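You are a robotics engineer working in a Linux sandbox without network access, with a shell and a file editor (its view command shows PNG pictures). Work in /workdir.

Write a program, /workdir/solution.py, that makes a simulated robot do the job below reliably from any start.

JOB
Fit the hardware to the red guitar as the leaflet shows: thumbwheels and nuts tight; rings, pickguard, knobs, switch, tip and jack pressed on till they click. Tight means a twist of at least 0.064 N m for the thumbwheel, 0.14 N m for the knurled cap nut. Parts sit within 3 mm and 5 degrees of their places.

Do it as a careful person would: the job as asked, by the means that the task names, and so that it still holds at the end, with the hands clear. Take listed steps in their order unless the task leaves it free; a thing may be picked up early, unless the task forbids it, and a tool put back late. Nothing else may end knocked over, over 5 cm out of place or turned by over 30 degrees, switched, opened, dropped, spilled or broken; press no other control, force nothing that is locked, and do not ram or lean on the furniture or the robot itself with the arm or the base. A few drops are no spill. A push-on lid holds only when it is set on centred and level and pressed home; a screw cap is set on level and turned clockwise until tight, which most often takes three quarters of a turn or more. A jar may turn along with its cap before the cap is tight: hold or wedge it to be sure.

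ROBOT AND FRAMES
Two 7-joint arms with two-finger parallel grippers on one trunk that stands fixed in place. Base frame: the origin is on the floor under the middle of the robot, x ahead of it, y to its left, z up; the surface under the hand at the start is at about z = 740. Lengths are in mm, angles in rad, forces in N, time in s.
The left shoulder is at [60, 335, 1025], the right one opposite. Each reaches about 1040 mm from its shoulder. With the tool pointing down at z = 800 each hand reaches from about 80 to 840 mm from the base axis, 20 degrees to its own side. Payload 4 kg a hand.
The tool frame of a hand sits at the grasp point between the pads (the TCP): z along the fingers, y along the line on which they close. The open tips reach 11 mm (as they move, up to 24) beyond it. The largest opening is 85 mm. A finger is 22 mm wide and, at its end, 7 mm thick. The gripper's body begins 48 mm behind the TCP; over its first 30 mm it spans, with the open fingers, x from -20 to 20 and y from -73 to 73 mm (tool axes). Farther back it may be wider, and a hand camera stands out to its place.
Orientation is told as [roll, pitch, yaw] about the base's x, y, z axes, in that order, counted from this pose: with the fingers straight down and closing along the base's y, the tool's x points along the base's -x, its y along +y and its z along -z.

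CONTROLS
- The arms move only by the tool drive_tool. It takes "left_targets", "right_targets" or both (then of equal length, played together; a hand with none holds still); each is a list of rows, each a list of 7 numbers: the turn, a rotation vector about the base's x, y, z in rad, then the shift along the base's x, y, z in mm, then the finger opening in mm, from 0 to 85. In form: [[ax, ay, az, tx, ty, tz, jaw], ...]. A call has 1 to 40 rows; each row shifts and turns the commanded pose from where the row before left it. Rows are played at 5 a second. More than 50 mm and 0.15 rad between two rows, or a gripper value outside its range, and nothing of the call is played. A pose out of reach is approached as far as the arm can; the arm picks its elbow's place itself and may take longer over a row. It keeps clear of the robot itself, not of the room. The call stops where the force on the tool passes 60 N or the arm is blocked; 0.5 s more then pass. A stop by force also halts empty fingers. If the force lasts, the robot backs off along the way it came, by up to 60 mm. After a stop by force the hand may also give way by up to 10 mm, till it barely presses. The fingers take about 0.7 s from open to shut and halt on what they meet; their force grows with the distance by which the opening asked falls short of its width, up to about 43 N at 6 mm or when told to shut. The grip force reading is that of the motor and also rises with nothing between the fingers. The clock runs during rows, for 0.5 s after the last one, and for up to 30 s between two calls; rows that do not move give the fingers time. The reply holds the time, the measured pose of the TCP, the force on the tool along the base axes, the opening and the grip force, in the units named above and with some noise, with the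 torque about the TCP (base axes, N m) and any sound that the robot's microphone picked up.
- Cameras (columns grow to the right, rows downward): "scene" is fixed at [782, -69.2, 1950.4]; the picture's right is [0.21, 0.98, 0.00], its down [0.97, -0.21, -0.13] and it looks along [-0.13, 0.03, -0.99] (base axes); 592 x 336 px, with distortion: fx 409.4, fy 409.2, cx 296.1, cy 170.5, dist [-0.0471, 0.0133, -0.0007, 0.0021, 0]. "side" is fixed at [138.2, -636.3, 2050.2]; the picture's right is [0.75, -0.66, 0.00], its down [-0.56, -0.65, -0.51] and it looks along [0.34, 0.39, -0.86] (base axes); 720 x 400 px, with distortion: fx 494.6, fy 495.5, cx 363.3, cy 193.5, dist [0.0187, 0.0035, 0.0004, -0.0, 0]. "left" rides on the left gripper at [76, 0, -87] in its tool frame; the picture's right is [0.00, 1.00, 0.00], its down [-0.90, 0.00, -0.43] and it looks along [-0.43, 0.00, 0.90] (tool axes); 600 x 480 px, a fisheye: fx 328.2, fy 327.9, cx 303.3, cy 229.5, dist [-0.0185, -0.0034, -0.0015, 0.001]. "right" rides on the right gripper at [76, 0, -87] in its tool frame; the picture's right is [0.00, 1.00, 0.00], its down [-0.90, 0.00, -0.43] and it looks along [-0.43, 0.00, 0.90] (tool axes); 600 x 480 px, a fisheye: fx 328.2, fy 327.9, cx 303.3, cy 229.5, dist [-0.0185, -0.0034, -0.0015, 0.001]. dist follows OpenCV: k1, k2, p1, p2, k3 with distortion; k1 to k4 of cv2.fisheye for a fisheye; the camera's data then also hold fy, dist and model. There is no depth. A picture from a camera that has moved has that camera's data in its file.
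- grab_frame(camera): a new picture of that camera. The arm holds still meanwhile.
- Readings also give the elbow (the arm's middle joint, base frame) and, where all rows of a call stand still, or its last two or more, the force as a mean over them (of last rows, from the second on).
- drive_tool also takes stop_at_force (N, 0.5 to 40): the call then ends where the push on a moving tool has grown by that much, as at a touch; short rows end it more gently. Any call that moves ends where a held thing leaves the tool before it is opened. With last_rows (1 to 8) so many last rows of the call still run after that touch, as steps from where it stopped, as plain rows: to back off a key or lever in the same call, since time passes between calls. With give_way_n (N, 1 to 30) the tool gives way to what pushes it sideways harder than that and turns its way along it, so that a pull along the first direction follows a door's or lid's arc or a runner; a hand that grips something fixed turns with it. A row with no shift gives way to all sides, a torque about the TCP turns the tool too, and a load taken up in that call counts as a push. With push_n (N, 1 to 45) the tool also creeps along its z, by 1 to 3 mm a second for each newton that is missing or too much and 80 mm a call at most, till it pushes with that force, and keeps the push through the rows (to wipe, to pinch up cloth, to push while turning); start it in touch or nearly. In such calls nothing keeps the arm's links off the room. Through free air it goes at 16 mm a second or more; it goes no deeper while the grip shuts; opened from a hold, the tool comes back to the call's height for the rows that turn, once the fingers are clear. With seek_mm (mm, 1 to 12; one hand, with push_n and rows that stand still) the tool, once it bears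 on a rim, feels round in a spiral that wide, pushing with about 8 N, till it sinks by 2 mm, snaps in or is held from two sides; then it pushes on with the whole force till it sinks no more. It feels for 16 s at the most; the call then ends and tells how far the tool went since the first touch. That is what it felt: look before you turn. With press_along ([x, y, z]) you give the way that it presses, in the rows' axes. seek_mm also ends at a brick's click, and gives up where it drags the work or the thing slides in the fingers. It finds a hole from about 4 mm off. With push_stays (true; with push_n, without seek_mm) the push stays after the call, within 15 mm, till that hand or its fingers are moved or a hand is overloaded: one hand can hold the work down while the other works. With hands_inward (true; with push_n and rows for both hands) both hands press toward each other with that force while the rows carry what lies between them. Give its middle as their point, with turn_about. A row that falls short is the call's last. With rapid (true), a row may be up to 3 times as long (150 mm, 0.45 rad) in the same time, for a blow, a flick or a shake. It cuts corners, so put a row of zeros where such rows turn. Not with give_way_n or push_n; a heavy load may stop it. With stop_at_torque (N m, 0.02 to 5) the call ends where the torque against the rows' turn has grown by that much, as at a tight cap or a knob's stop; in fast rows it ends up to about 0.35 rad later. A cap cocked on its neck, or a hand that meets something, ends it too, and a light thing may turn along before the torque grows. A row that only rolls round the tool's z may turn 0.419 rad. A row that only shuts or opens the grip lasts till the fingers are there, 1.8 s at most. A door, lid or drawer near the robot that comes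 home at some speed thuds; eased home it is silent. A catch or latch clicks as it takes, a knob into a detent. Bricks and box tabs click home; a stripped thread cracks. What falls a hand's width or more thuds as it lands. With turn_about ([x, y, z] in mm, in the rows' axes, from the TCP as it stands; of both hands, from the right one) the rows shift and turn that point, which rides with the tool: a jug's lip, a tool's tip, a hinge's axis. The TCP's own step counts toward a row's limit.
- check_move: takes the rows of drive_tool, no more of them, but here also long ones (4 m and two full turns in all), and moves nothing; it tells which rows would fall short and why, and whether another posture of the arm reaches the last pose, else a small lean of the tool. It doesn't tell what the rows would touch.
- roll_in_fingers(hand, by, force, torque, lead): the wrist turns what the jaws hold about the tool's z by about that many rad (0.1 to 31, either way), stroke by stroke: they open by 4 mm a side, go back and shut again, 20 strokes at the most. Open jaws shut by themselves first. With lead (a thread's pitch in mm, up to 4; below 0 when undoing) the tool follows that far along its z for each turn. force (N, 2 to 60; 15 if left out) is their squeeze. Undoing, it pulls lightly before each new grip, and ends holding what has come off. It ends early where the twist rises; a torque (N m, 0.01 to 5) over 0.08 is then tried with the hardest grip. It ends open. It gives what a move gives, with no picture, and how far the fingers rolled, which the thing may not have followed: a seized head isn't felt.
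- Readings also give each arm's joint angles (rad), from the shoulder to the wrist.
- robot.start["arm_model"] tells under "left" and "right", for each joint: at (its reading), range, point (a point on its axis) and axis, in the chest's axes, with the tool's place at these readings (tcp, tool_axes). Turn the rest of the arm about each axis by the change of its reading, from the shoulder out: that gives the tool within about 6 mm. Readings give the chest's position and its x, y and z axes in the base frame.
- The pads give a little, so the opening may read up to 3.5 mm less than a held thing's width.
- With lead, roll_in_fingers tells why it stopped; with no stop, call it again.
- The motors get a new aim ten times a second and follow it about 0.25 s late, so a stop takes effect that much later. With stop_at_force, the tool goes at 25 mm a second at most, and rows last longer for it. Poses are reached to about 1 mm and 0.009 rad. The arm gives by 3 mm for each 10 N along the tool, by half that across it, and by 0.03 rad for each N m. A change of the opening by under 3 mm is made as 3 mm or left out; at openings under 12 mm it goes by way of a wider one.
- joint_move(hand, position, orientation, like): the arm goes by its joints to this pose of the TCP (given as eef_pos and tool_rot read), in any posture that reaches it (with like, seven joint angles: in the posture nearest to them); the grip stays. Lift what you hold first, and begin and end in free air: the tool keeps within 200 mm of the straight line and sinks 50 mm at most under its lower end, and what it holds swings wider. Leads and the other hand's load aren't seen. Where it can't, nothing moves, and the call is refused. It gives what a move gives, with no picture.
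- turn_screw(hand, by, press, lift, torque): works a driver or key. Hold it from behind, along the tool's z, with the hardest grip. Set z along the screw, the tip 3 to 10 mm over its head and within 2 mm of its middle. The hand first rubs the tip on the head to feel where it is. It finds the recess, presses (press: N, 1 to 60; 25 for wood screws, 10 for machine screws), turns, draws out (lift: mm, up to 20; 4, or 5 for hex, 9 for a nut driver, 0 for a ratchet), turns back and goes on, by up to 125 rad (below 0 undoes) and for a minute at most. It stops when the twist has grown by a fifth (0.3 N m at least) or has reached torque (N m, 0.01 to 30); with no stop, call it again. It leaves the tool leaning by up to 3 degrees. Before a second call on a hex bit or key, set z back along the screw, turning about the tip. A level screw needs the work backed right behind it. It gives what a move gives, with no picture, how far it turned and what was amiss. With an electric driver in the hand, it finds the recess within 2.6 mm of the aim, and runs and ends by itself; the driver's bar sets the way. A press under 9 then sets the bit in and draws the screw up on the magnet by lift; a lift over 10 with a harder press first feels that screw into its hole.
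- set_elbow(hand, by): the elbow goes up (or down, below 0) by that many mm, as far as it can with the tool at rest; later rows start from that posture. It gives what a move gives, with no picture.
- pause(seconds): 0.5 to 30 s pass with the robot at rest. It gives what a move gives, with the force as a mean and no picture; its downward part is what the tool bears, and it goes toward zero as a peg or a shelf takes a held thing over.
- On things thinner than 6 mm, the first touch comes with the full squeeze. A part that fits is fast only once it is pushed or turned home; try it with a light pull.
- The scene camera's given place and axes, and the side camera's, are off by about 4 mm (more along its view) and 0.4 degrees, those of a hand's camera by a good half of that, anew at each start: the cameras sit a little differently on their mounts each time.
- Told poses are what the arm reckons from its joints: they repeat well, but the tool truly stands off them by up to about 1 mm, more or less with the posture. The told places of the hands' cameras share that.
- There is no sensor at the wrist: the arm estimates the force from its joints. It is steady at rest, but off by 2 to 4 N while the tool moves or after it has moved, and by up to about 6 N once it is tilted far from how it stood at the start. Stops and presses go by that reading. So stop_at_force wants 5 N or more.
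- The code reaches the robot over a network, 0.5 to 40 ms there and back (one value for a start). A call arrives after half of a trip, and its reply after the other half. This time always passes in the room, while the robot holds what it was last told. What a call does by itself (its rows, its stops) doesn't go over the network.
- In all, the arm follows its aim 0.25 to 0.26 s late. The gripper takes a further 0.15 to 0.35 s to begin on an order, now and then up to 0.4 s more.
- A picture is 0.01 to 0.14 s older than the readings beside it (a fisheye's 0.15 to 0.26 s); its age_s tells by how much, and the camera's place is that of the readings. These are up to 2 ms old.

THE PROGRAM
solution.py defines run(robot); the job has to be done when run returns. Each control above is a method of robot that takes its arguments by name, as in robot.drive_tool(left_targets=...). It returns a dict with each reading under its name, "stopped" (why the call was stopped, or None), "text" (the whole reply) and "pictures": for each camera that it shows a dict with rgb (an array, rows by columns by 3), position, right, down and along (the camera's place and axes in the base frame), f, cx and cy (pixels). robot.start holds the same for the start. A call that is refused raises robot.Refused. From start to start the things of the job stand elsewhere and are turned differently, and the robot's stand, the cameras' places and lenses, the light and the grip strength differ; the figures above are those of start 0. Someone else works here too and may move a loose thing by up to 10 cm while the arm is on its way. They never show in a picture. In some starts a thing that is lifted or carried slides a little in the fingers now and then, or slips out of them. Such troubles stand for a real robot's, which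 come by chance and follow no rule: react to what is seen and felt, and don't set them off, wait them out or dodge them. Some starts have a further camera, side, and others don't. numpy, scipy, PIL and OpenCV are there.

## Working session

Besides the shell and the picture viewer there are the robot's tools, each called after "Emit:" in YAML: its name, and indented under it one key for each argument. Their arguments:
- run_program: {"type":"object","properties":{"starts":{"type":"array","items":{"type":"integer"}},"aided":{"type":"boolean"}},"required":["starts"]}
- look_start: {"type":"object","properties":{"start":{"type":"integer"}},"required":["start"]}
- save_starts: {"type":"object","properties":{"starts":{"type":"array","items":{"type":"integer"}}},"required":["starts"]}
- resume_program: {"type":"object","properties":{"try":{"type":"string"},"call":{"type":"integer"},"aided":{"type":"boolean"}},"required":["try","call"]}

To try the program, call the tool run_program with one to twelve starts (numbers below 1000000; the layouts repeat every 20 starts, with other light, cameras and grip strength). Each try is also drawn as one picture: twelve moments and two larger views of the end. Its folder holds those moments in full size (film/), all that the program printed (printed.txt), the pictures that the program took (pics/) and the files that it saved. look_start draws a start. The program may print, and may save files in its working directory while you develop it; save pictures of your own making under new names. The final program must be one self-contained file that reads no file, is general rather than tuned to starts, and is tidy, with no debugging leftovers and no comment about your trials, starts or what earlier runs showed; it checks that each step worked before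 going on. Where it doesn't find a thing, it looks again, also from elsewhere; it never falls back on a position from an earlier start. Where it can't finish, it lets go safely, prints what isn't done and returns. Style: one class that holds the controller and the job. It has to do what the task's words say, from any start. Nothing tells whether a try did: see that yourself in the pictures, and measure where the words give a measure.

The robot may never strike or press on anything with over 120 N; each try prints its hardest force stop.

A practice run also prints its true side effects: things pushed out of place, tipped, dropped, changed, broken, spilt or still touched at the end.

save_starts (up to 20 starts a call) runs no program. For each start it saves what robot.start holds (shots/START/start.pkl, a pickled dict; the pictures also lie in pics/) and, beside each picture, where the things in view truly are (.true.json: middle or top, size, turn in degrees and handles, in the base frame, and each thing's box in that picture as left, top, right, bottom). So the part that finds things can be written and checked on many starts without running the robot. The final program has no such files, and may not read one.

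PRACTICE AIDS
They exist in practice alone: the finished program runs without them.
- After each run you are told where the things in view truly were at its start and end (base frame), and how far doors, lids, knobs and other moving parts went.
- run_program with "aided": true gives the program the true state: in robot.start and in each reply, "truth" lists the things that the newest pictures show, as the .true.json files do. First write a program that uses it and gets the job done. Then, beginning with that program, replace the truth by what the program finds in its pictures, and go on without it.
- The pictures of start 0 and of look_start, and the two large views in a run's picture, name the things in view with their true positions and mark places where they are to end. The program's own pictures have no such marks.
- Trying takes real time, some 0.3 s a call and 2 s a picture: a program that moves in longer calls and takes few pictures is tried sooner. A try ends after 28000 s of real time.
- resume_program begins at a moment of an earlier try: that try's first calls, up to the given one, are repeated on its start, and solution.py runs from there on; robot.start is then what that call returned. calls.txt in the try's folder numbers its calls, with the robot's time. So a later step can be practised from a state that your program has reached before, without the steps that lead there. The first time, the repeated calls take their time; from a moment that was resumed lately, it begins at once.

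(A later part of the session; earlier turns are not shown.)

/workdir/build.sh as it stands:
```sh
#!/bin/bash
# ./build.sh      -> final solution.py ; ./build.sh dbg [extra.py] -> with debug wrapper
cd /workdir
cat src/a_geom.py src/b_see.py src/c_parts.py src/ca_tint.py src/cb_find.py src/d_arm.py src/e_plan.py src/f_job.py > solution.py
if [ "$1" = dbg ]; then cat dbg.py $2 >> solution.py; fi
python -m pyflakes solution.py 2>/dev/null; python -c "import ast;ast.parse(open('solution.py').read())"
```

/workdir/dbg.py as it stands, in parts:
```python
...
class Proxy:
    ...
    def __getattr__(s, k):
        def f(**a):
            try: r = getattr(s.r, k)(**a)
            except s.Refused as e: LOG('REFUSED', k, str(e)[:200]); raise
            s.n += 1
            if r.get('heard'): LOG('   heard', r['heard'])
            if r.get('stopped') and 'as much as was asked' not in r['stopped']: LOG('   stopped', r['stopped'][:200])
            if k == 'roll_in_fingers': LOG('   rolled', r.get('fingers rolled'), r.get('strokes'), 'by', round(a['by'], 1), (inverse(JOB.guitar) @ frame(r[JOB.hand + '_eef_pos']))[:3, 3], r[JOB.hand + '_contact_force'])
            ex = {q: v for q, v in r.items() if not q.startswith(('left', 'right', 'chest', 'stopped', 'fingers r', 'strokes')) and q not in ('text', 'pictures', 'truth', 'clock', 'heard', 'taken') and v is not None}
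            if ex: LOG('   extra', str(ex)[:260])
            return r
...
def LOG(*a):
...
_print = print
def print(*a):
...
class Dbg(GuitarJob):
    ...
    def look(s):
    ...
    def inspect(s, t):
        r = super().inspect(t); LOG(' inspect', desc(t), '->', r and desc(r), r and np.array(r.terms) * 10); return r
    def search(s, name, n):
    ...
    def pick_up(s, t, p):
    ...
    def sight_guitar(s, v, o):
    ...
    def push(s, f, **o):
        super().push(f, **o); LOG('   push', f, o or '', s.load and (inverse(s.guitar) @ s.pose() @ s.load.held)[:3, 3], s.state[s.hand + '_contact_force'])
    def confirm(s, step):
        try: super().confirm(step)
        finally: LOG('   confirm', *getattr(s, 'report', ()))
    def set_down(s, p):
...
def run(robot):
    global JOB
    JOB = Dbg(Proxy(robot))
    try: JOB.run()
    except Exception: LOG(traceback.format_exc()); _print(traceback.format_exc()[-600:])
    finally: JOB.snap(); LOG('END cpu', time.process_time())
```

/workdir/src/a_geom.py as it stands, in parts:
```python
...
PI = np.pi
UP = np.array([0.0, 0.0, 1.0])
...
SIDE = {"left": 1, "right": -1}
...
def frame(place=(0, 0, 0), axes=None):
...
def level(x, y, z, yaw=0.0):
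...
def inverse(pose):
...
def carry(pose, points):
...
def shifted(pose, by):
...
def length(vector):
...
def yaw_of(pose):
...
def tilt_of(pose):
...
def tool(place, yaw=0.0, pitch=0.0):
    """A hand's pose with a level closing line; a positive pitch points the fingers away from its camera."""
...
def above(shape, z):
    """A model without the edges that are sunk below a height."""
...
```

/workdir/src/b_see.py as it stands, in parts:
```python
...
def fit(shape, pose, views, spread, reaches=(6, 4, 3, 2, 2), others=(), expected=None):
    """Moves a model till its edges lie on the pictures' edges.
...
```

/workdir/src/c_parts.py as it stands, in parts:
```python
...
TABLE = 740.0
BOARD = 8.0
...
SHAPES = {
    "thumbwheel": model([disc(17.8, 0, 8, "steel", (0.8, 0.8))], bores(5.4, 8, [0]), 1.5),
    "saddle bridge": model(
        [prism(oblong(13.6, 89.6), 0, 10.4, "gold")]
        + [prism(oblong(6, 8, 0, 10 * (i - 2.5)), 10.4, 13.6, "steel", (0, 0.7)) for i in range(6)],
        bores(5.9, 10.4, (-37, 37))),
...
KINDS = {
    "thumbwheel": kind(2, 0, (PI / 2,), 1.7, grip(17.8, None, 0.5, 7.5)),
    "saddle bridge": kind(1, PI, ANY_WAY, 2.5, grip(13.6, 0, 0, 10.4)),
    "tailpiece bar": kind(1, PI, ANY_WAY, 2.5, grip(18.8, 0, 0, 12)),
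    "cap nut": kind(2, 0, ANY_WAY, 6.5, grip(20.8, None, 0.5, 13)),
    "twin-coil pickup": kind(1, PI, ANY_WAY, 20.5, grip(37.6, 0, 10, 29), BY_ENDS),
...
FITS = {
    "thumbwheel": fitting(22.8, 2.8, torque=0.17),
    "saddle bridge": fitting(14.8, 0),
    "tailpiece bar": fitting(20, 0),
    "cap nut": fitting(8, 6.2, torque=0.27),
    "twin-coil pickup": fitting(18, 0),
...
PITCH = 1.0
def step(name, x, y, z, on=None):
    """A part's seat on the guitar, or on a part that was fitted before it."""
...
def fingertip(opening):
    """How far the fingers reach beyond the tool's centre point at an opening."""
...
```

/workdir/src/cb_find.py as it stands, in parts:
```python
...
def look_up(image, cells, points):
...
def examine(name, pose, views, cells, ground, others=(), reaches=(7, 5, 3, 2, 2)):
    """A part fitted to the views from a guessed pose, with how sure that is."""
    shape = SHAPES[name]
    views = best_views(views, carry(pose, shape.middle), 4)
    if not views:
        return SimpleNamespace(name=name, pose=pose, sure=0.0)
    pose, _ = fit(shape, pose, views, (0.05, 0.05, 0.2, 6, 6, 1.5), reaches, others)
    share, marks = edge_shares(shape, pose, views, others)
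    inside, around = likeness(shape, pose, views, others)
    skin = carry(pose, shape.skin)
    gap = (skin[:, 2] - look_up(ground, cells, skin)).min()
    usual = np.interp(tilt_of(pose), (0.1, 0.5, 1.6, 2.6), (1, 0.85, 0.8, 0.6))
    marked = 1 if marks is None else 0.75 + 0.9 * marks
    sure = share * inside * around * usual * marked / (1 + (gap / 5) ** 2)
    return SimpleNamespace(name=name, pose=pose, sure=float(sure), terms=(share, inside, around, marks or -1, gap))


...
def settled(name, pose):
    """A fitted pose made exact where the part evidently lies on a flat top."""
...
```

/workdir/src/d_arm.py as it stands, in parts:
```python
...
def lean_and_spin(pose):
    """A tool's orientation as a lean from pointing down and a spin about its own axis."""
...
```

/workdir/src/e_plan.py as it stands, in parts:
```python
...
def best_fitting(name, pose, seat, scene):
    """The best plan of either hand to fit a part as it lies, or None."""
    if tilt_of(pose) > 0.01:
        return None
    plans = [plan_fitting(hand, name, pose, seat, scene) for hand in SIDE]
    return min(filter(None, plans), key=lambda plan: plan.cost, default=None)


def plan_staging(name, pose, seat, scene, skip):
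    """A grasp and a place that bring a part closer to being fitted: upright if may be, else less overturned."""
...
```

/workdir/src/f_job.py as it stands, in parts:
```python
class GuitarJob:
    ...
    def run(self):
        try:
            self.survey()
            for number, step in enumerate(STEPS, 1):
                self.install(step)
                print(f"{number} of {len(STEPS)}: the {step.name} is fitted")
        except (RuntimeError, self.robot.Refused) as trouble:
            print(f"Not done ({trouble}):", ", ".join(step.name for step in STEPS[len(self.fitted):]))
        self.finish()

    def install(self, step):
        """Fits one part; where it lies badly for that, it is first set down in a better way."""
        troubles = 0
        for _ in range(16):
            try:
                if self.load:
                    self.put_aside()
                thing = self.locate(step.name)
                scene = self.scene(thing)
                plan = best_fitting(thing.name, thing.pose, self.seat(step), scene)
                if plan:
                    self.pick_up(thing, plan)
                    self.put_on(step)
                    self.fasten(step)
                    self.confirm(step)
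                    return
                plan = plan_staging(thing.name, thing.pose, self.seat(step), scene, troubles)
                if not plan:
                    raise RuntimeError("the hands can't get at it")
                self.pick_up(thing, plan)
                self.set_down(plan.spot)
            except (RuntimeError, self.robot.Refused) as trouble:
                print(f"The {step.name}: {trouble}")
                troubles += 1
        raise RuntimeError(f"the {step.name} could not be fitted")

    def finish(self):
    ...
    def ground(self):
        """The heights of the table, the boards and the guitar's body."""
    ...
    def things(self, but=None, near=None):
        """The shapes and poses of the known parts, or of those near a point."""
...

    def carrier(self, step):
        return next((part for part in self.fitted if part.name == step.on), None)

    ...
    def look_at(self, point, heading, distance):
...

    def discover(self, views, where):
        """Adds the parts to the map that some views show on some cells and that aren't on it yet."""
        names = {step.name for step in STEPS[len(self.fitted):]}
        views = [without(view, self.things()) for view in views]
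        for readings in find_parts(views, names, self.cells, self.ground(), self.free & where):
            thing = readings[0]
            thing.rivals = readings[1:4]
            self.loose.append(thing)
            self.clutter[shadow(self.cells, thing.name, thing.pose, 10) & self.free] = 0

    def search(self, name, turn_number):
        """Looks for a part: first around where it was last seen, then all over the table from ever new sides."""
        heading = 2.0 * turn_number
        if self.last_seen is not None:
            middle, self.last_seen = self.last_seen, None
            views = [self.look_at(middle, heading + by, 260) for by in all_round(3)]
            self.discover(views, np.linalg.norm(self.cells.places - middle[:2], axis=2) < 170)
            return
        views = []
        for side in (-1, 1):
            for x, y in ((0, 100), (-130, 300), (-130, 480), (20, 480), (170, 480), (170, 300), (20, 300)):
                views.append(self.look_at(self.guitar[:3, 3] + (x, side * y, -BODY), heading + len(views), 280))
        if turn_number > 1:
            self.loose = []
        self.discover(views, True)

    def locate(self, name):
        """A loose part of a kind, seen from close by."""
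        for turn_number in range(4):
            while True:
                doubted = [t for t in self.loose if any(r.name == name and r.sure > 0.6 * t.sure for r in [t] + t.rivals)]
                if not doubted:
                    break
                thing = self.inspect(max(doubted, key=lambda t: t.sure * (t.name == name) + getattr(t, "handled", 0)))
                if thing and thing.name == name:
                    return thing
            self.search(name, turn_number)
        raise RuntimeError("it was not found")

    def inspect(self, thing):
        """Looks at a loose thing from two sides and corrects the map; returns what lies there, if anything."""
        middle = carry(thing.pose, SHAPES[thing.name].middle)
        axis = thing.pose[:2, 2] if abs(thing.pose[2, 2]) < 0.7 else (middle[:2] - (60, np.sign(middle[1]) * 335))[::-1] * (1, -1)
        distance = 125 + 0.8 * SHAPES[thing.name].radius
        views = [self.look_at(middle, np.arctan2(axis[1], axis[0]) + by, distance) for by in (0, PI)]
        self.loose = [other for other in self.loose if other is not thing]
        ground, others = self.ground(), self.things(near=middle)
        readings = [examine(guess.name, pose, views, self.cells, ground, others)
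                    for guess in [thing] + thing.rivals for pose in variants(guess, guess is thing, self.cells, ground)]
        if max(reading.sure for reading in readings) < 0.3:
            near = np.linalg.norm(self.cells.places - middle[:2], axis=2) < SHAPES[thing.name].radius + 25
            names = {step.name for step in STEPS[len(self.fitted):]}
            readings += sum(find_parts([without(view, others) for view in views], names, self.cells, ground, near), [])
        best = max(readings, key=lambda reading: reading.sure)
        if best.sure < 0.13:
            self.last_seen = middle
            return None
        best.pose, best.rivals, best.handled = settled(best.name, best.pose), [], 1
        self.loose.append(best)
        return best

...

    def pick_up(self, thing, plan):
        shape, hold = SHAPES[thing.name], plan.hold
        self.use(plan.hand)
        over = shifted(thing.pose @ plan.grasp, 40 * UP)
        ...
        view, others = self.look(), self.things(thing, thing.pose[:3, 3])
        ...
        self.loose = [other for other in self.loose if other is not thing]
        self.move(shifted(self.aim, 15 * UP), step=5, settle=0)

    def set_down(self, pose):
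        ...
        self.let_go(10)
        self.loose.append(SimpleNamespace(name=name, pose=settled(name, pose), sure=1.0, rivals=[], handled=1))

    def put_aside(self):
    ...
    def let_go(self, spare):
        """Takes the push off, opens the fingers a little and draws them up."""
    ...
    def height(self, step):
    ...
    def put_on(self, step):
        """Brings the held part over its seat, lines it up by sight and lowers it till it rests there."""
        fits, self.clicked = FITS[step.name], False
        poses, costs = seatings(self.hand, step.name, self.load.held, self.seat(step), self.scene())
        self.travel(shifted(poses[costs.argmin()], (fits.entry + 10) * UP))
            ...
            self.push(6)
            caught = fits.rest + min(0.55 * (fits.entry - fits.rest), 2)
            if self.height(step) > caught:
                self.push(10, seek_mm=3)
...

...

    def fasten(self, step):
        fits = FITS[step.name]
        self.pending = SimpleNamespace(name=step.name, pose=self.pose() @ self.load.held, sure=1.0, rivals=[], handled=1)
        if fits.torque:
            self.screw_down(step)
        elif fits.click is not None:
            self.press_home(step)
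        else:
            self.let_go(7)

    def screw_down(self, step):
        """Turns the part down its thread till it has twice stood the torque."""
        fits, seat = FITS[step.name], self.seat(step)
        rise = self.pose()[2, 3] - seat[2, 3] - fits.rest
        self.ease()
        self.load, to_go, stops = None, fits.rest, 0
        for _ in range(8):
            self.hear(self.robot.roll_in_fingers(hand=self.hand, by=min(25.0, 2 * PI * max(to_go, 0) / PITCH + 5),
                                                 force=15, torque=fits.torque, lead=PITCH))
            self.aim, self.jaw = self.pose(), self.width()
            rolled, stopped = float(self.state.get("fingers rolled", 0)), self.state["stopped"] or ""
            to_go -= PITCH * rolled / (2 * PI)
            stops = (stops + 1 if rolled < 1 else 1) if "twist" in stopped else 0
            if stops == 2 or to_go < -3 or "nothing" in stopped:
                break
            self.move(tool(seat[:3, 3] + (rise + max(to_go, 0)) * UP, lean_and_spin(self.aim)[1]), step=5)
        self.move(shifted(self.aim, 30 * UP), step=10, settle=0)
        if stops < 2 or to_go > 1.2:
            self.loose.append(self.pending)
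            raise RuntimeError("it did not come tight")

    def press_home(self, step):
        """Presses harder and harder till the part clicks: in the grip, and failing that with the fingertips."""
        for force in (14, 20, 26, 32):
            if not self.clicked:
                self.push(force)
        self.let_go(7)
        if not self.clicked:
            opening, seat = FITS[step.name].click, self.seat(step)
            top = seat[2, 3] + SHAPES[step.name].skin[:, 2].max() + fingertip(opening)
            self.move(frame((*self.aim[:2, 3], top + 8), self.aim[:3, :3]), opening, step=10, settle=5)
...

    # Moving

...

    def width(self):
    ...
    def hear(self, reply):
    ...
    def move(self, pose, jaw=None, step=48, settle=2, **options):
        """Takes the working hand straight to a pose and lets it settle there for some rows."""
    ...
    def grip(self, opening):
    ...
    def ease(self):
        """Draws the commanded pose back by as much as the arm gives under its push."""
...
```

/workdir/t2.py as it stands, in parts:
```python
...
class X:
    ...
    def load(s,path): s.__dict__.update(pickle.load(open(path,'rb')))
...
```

```bash
cd /workdir && python - <<'EOF'
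p='/workdir/src/f_job.py'; s=open(p).read()
def rep(a,b,cnt=1):
    global s
    assert a in s, a
    s=s.replace(a,b,cnt)
rep('''                thing = self.locate(step.name)
                scene = self.scene(thing)
                plan = best_fitting(thing.name, thing.pose, self.seat(step), scene)
                if plan:
                    self.pick_up(thing, plan)
                    self.put_on(step)
                    self.fasten(step)
                    self.confirm(step)
                    return
                plan = plan_staging(thing.name, thing.pose, self.seat(step), scene, troubles)
                if not plan:
                    raise RuntimeError("the hands can't get at it")
                self.pick_up(thing, plan)
                self.set_down(plan.spot)
''','''                thing = self.locate(step.name)
                if not thing:
                    raise LookupError(f"no {step.name} is to be seen")
                scene, seat = self.scene(thing), self.seat(step)
                plan = best_fitting(thing.name, thing.pose, seat, scene)
                if plan:
                    self.take_hold(thing, plan)
                    self.clicked = not self.lift(length((thing.pose - seat)[:2, 3]) < 3)
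                    if not self.clicked:
                        self.put_on(step)
                    self.confirm(step, self.pose() @ self.load.held, self.fasten(step))
                    return
                plan = plan_staging(thing.name, thing.pose, seat, scene, troubles)
                if not plan:
                    raise RuntimeError("the hands can't get at it")
                self.take_hold(thing, plan)
                self.lift(False)
                self.set_down(plan.spot)
''')
rep('''        except (RuntimeError, self.robot.Refused) as trouble:
            print(f"Not done''','''        except (RuntimeError, LookupError, self.robot.Refused) as trouble:
            print(f"Not done''')
rep('''        raise RuntimeError("it was not found")
''','''        return None
''')
rep('''    def pick_up(self, thing, plan):
''','''    def take_hold(self, thing, plan):
        """Checks from above that a part still lies there, and grips it."""
''')
rep('''        self.move(shifted(self.aim, 15 * UP), step=5, settle=0)
''','''
    def lift(self, seated):
        """Lifts the gripped part with a light pull; tells whether it came. Only a seated one may hold fast."""
        start = self.aim
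        self.move(shifted(start, 10 * UP), step=2.5, settle=0, stop_at_force=10)
        if not self.state["stopped"]:
            return True
        self.move(start, step=2.5)
        if not seated:
            self.enter(self.load.name, self.pose() @ self.load.held)
            self.let_go(8)
            raise RuntimeError("it is caught on something")
        return False
''')
rep('''        self.loose.append(SimpleNamespace(name=name, pose=settled(name, pose), sure=1.0, rivals=[], handled=1))
''','''        self.enter(name, pose)
''')
rep('''    def carrier(self, step):''','''    def enter(self, name, pose):
        """Puts a part that the hand has let go of on the map, as the one to go on with."""
        self.loose.append(SimpleNamespace(name=name, pose=settled(name, pose), sure=2.0, rivals=[]))

    def on_guitar(self, thing):
        middle = carry(thing.pose, SHAPES[thing.name].middle)
        return look_up(self.ground(), self.cells, middle[None])[0] > TABLE + BOARD

    def carrier(self, step):''')
rep('''    def discover(self, views, where):
        """Adds the parts to the map that some views show on some cells and that aren't on it yet."""''','''    def discover(self, views, where, sought=None):
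        """Adds the parts that some views show on some cells to the map; on the guitar only the sought kind counts."""''')
rep('''            thing.rivals = readings[1:4]
            self.loose.append(thing)
''','''            thing.rivals = readings[1:4]
            if thing.name == sought or not self.on_guitar(thing):
                self.loose.append(thing)
''')
rep("middle[:2], axis=2) < 170)","middle[:2], axis=2) < 170, name)")
rep("self.discover(views, True)","self.discover(views, True, name)")
rep('''key=lambda t: t.sure * (t.name == name) + getattr(t, "handled", 0)))''','''key=lambda t: t.sure * (t.name == name)))''')
rep("best.pose, best.rivals, best.handled = settled(best.name, best.pose), [], 1","best.pose, best.rivals = settled(best.name, best.pose), []\n        self.report = sorted(readings, key=lambda reading: -reading.sure)")
rep('''        fits, self.clicked = FITS[step.name], False
''','''        fits = FITS[step.name]
''')
rep('''            caught = fits.rest + min(0.55 * (fits.entry - fits.rest), 2)
''','''            caught = fits.rest + min(0.55 * (fits.entry - fits.rest), 2) if fits.click is None else fits.entry - 2.5
''')
a=s.index("    def fasten(self, step):"); b=s.index("    # Moving")
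s=s[:a]+'''    def fasten(self, step):
        """Makes the held part fast on its seat and lets go of it; tells whether it was felt or heard to be."""
        fits = FITS[step.name]
        if fits.torque:
            return self.screw_down(step)
        if fits.click is not None:
            return self.press_home(step)
        self.let_go(7)
        return True

    def screw_down(self, step):
        """Turns the part down its thread till it has twice stood well over the twist that makes it tight."""
        fits, seat = FITS[step.name], self.seat(step)
        rise = self.pose()[2, 3] - seat[2, 3] - self.height(step)
        to_go, stops = min(self.height(step), fits.rest), 0
        self.ease()
        self.load = None
        for _ in range(8):
            self.hear(self.robot.roll_in_fingers(hand=self.hand, by=min(25.0, 2 * PI * max(to_go, 0) / PITCH + 6),
                                                 force=15, torque=fits.torque, lead=PITCH))
            self.aim, self.jaw = self.pose(), self.width()
            to_go -= PITCH * float(self.state.get("fingers rolled", 0)) / (2 * PI)
            stopped = self.state["stopped"] or ""
            stops += ("twist" in stopped or "too hard" in stopped) and to_go < 1
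            if stops == 2 or to_go < -4 or "nothing" in stopped:
                break
            self.move(tool(seat[:3, 3] + (rise + max(to_go, 0)) * UP, lean_and_spin(self.aim)[1]), step=5)
        self.move(shifted(self.aim, 30 * UP), step=10, settle=0)
        return stops == 2

    def press_home(self, step):
        """Presses harder and harder till the part clicks: in the grip, and failing that with the fingertips."""
        for force in (14, 20, 26, 32):
            if not self.clicked:
                self.push(force)
        self.let_go(7)
        if not self.clicked:
            opening, seat = FITS[step.name].click, self.seat(step)
            top = seat[2, 3] + SHAPES[step.name].skin[:, 2].max() + fingertip(opening)
            self.move(frame((*self.aim[:2, 3], top + 12), self.aim[:3, :3]), step=10)
            self.grip(opening)
            self.move(shifted(self.aim, -40 * UP), step=2, settle=0, stop_at_force=7)
            for force in (20, 30, 40):
                if not self.clicked:
                    self.push(force)
            self.ease()
            self.move(shifted(self.aim, 30 * UP), step=10, settle=0)
        return self.clicked

    def confirm(self, step, released, fast):
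        """Checks in pictures that a part sits on its seat, and enters it on the map."""
        repeats = KINDS[step.name].repeats
        turned = level(0, 0, 0, round(yaw_of(inverse(self.seat(step)) @ released) / repeats) * repeats if repeats else 0)
        self.grip(85)
        for heading in (None, PI / 2, -PI / 2) if fast else ():
            view = self.look() if heading is None else self.look_at(self.seat(step)[:3, 3], heading, 150)
            self.sight_guitar(view, [(SHAPES[step.name], self.seat(step))])
            seat = self.seat(step) @ turned
            shape = above(SHAPES[step.name], self.guitar[2, 3] - seat[2, 3] - 0.2)
            pose, share = fit(shape, seat, [view], (0.02, 0.02, 0.02 if repeats else 0.001, 1, 1, 1), (6, 4, 3, 2, 2),
                              self.things(near=seat[:3, 3]))
            self.report = (share, (inverse(seat) @ pose)[:3, 3], tilt_of(inverse(seat) @ pose))
            if share > 0.25 and length(pose[:3, 3] - seat[:3, 3]) < 2.2 and tilt_of(pose) < 0.07:
                self.loose = [thing for thing in self.loose if not self.on_guitar(thing)]
                self.fitted.append(SimpleNamespace(name=step.name, pose=inverse(self.guitar) @ seat))
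                return
        self.enter(step.name, released)
        raise RuntimeError("it does not sit on its seat" if fast else "it did not come fast")

'''+s[b:]
open(p,'w').write(s)
p='/workdir/src/c_parts.py'; s=open(p).read()
rep("torque=0.17","torque=0.14"); rep("torque=0.27","torque=0.22")
open(p,'w').write(s)
p='/workdir/src/cb_find.py'; s=open(p).read()
rep('''    gap = (skin[:, 2] - look_up(ground, cells, skin)).min()
''','''    under = look_up(ground, cells, skin)
    gap = (skin[:, 2] - under).min() if under.min() <= TABLE + BOARD else 3
''')
open(p,'w').write(s)
p='/workdir/src/e_plan.py'; s=open(p).read()
rep('''    return min(filter(None, plans), key=lambda plan: plan.cost, default=None)''','''    return min(filter(None, plans), key=lambda plan: plan.cost - 0.001 * SIDE[plan.hand] * pose[1, 3], default=None)''')
open(p,'w').write(s)
p='/workdir/dbg.py'; s=open(p).read()
s=s.replace("pick_up","take_hold")
rep("r and np.array(r.terms) * 10); return r","r and np.array(r.terms) * 10, r and ['%s t%.0f y%.0f %.2f' % (q.name[:5], np.degrees(tilt_of(q.pose)), np.degrees(yaw_of(q.pose)), q.sure) for q in s.report if q.name != r.name or q.pose[:3, 2] @ r.pose[:3, 2] < .8 or (KINDS[r.name].repeats > 4 and q.pose[:3, 0] @ r.pose[:3, 0] < 0)][:1]); s.report = (); return r")
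rep('''    def confirm(s, step):
        try: super().confirm(step)''','''    def confirm(s, step, *a):
        try: super().confirm(step, *a)''')
rep("            s.n += 1\n","            s.n += 1\n            if (r.get('clock') or 0) > 3000: raise SystemExit\n")
rep("    except Exception: LOG","    except SystemExit: _print('CAP')\n    except Exception: LOG")
open(p,'w').write(s)
EOF
./build.sh dbg
```

```text
(no output)
```

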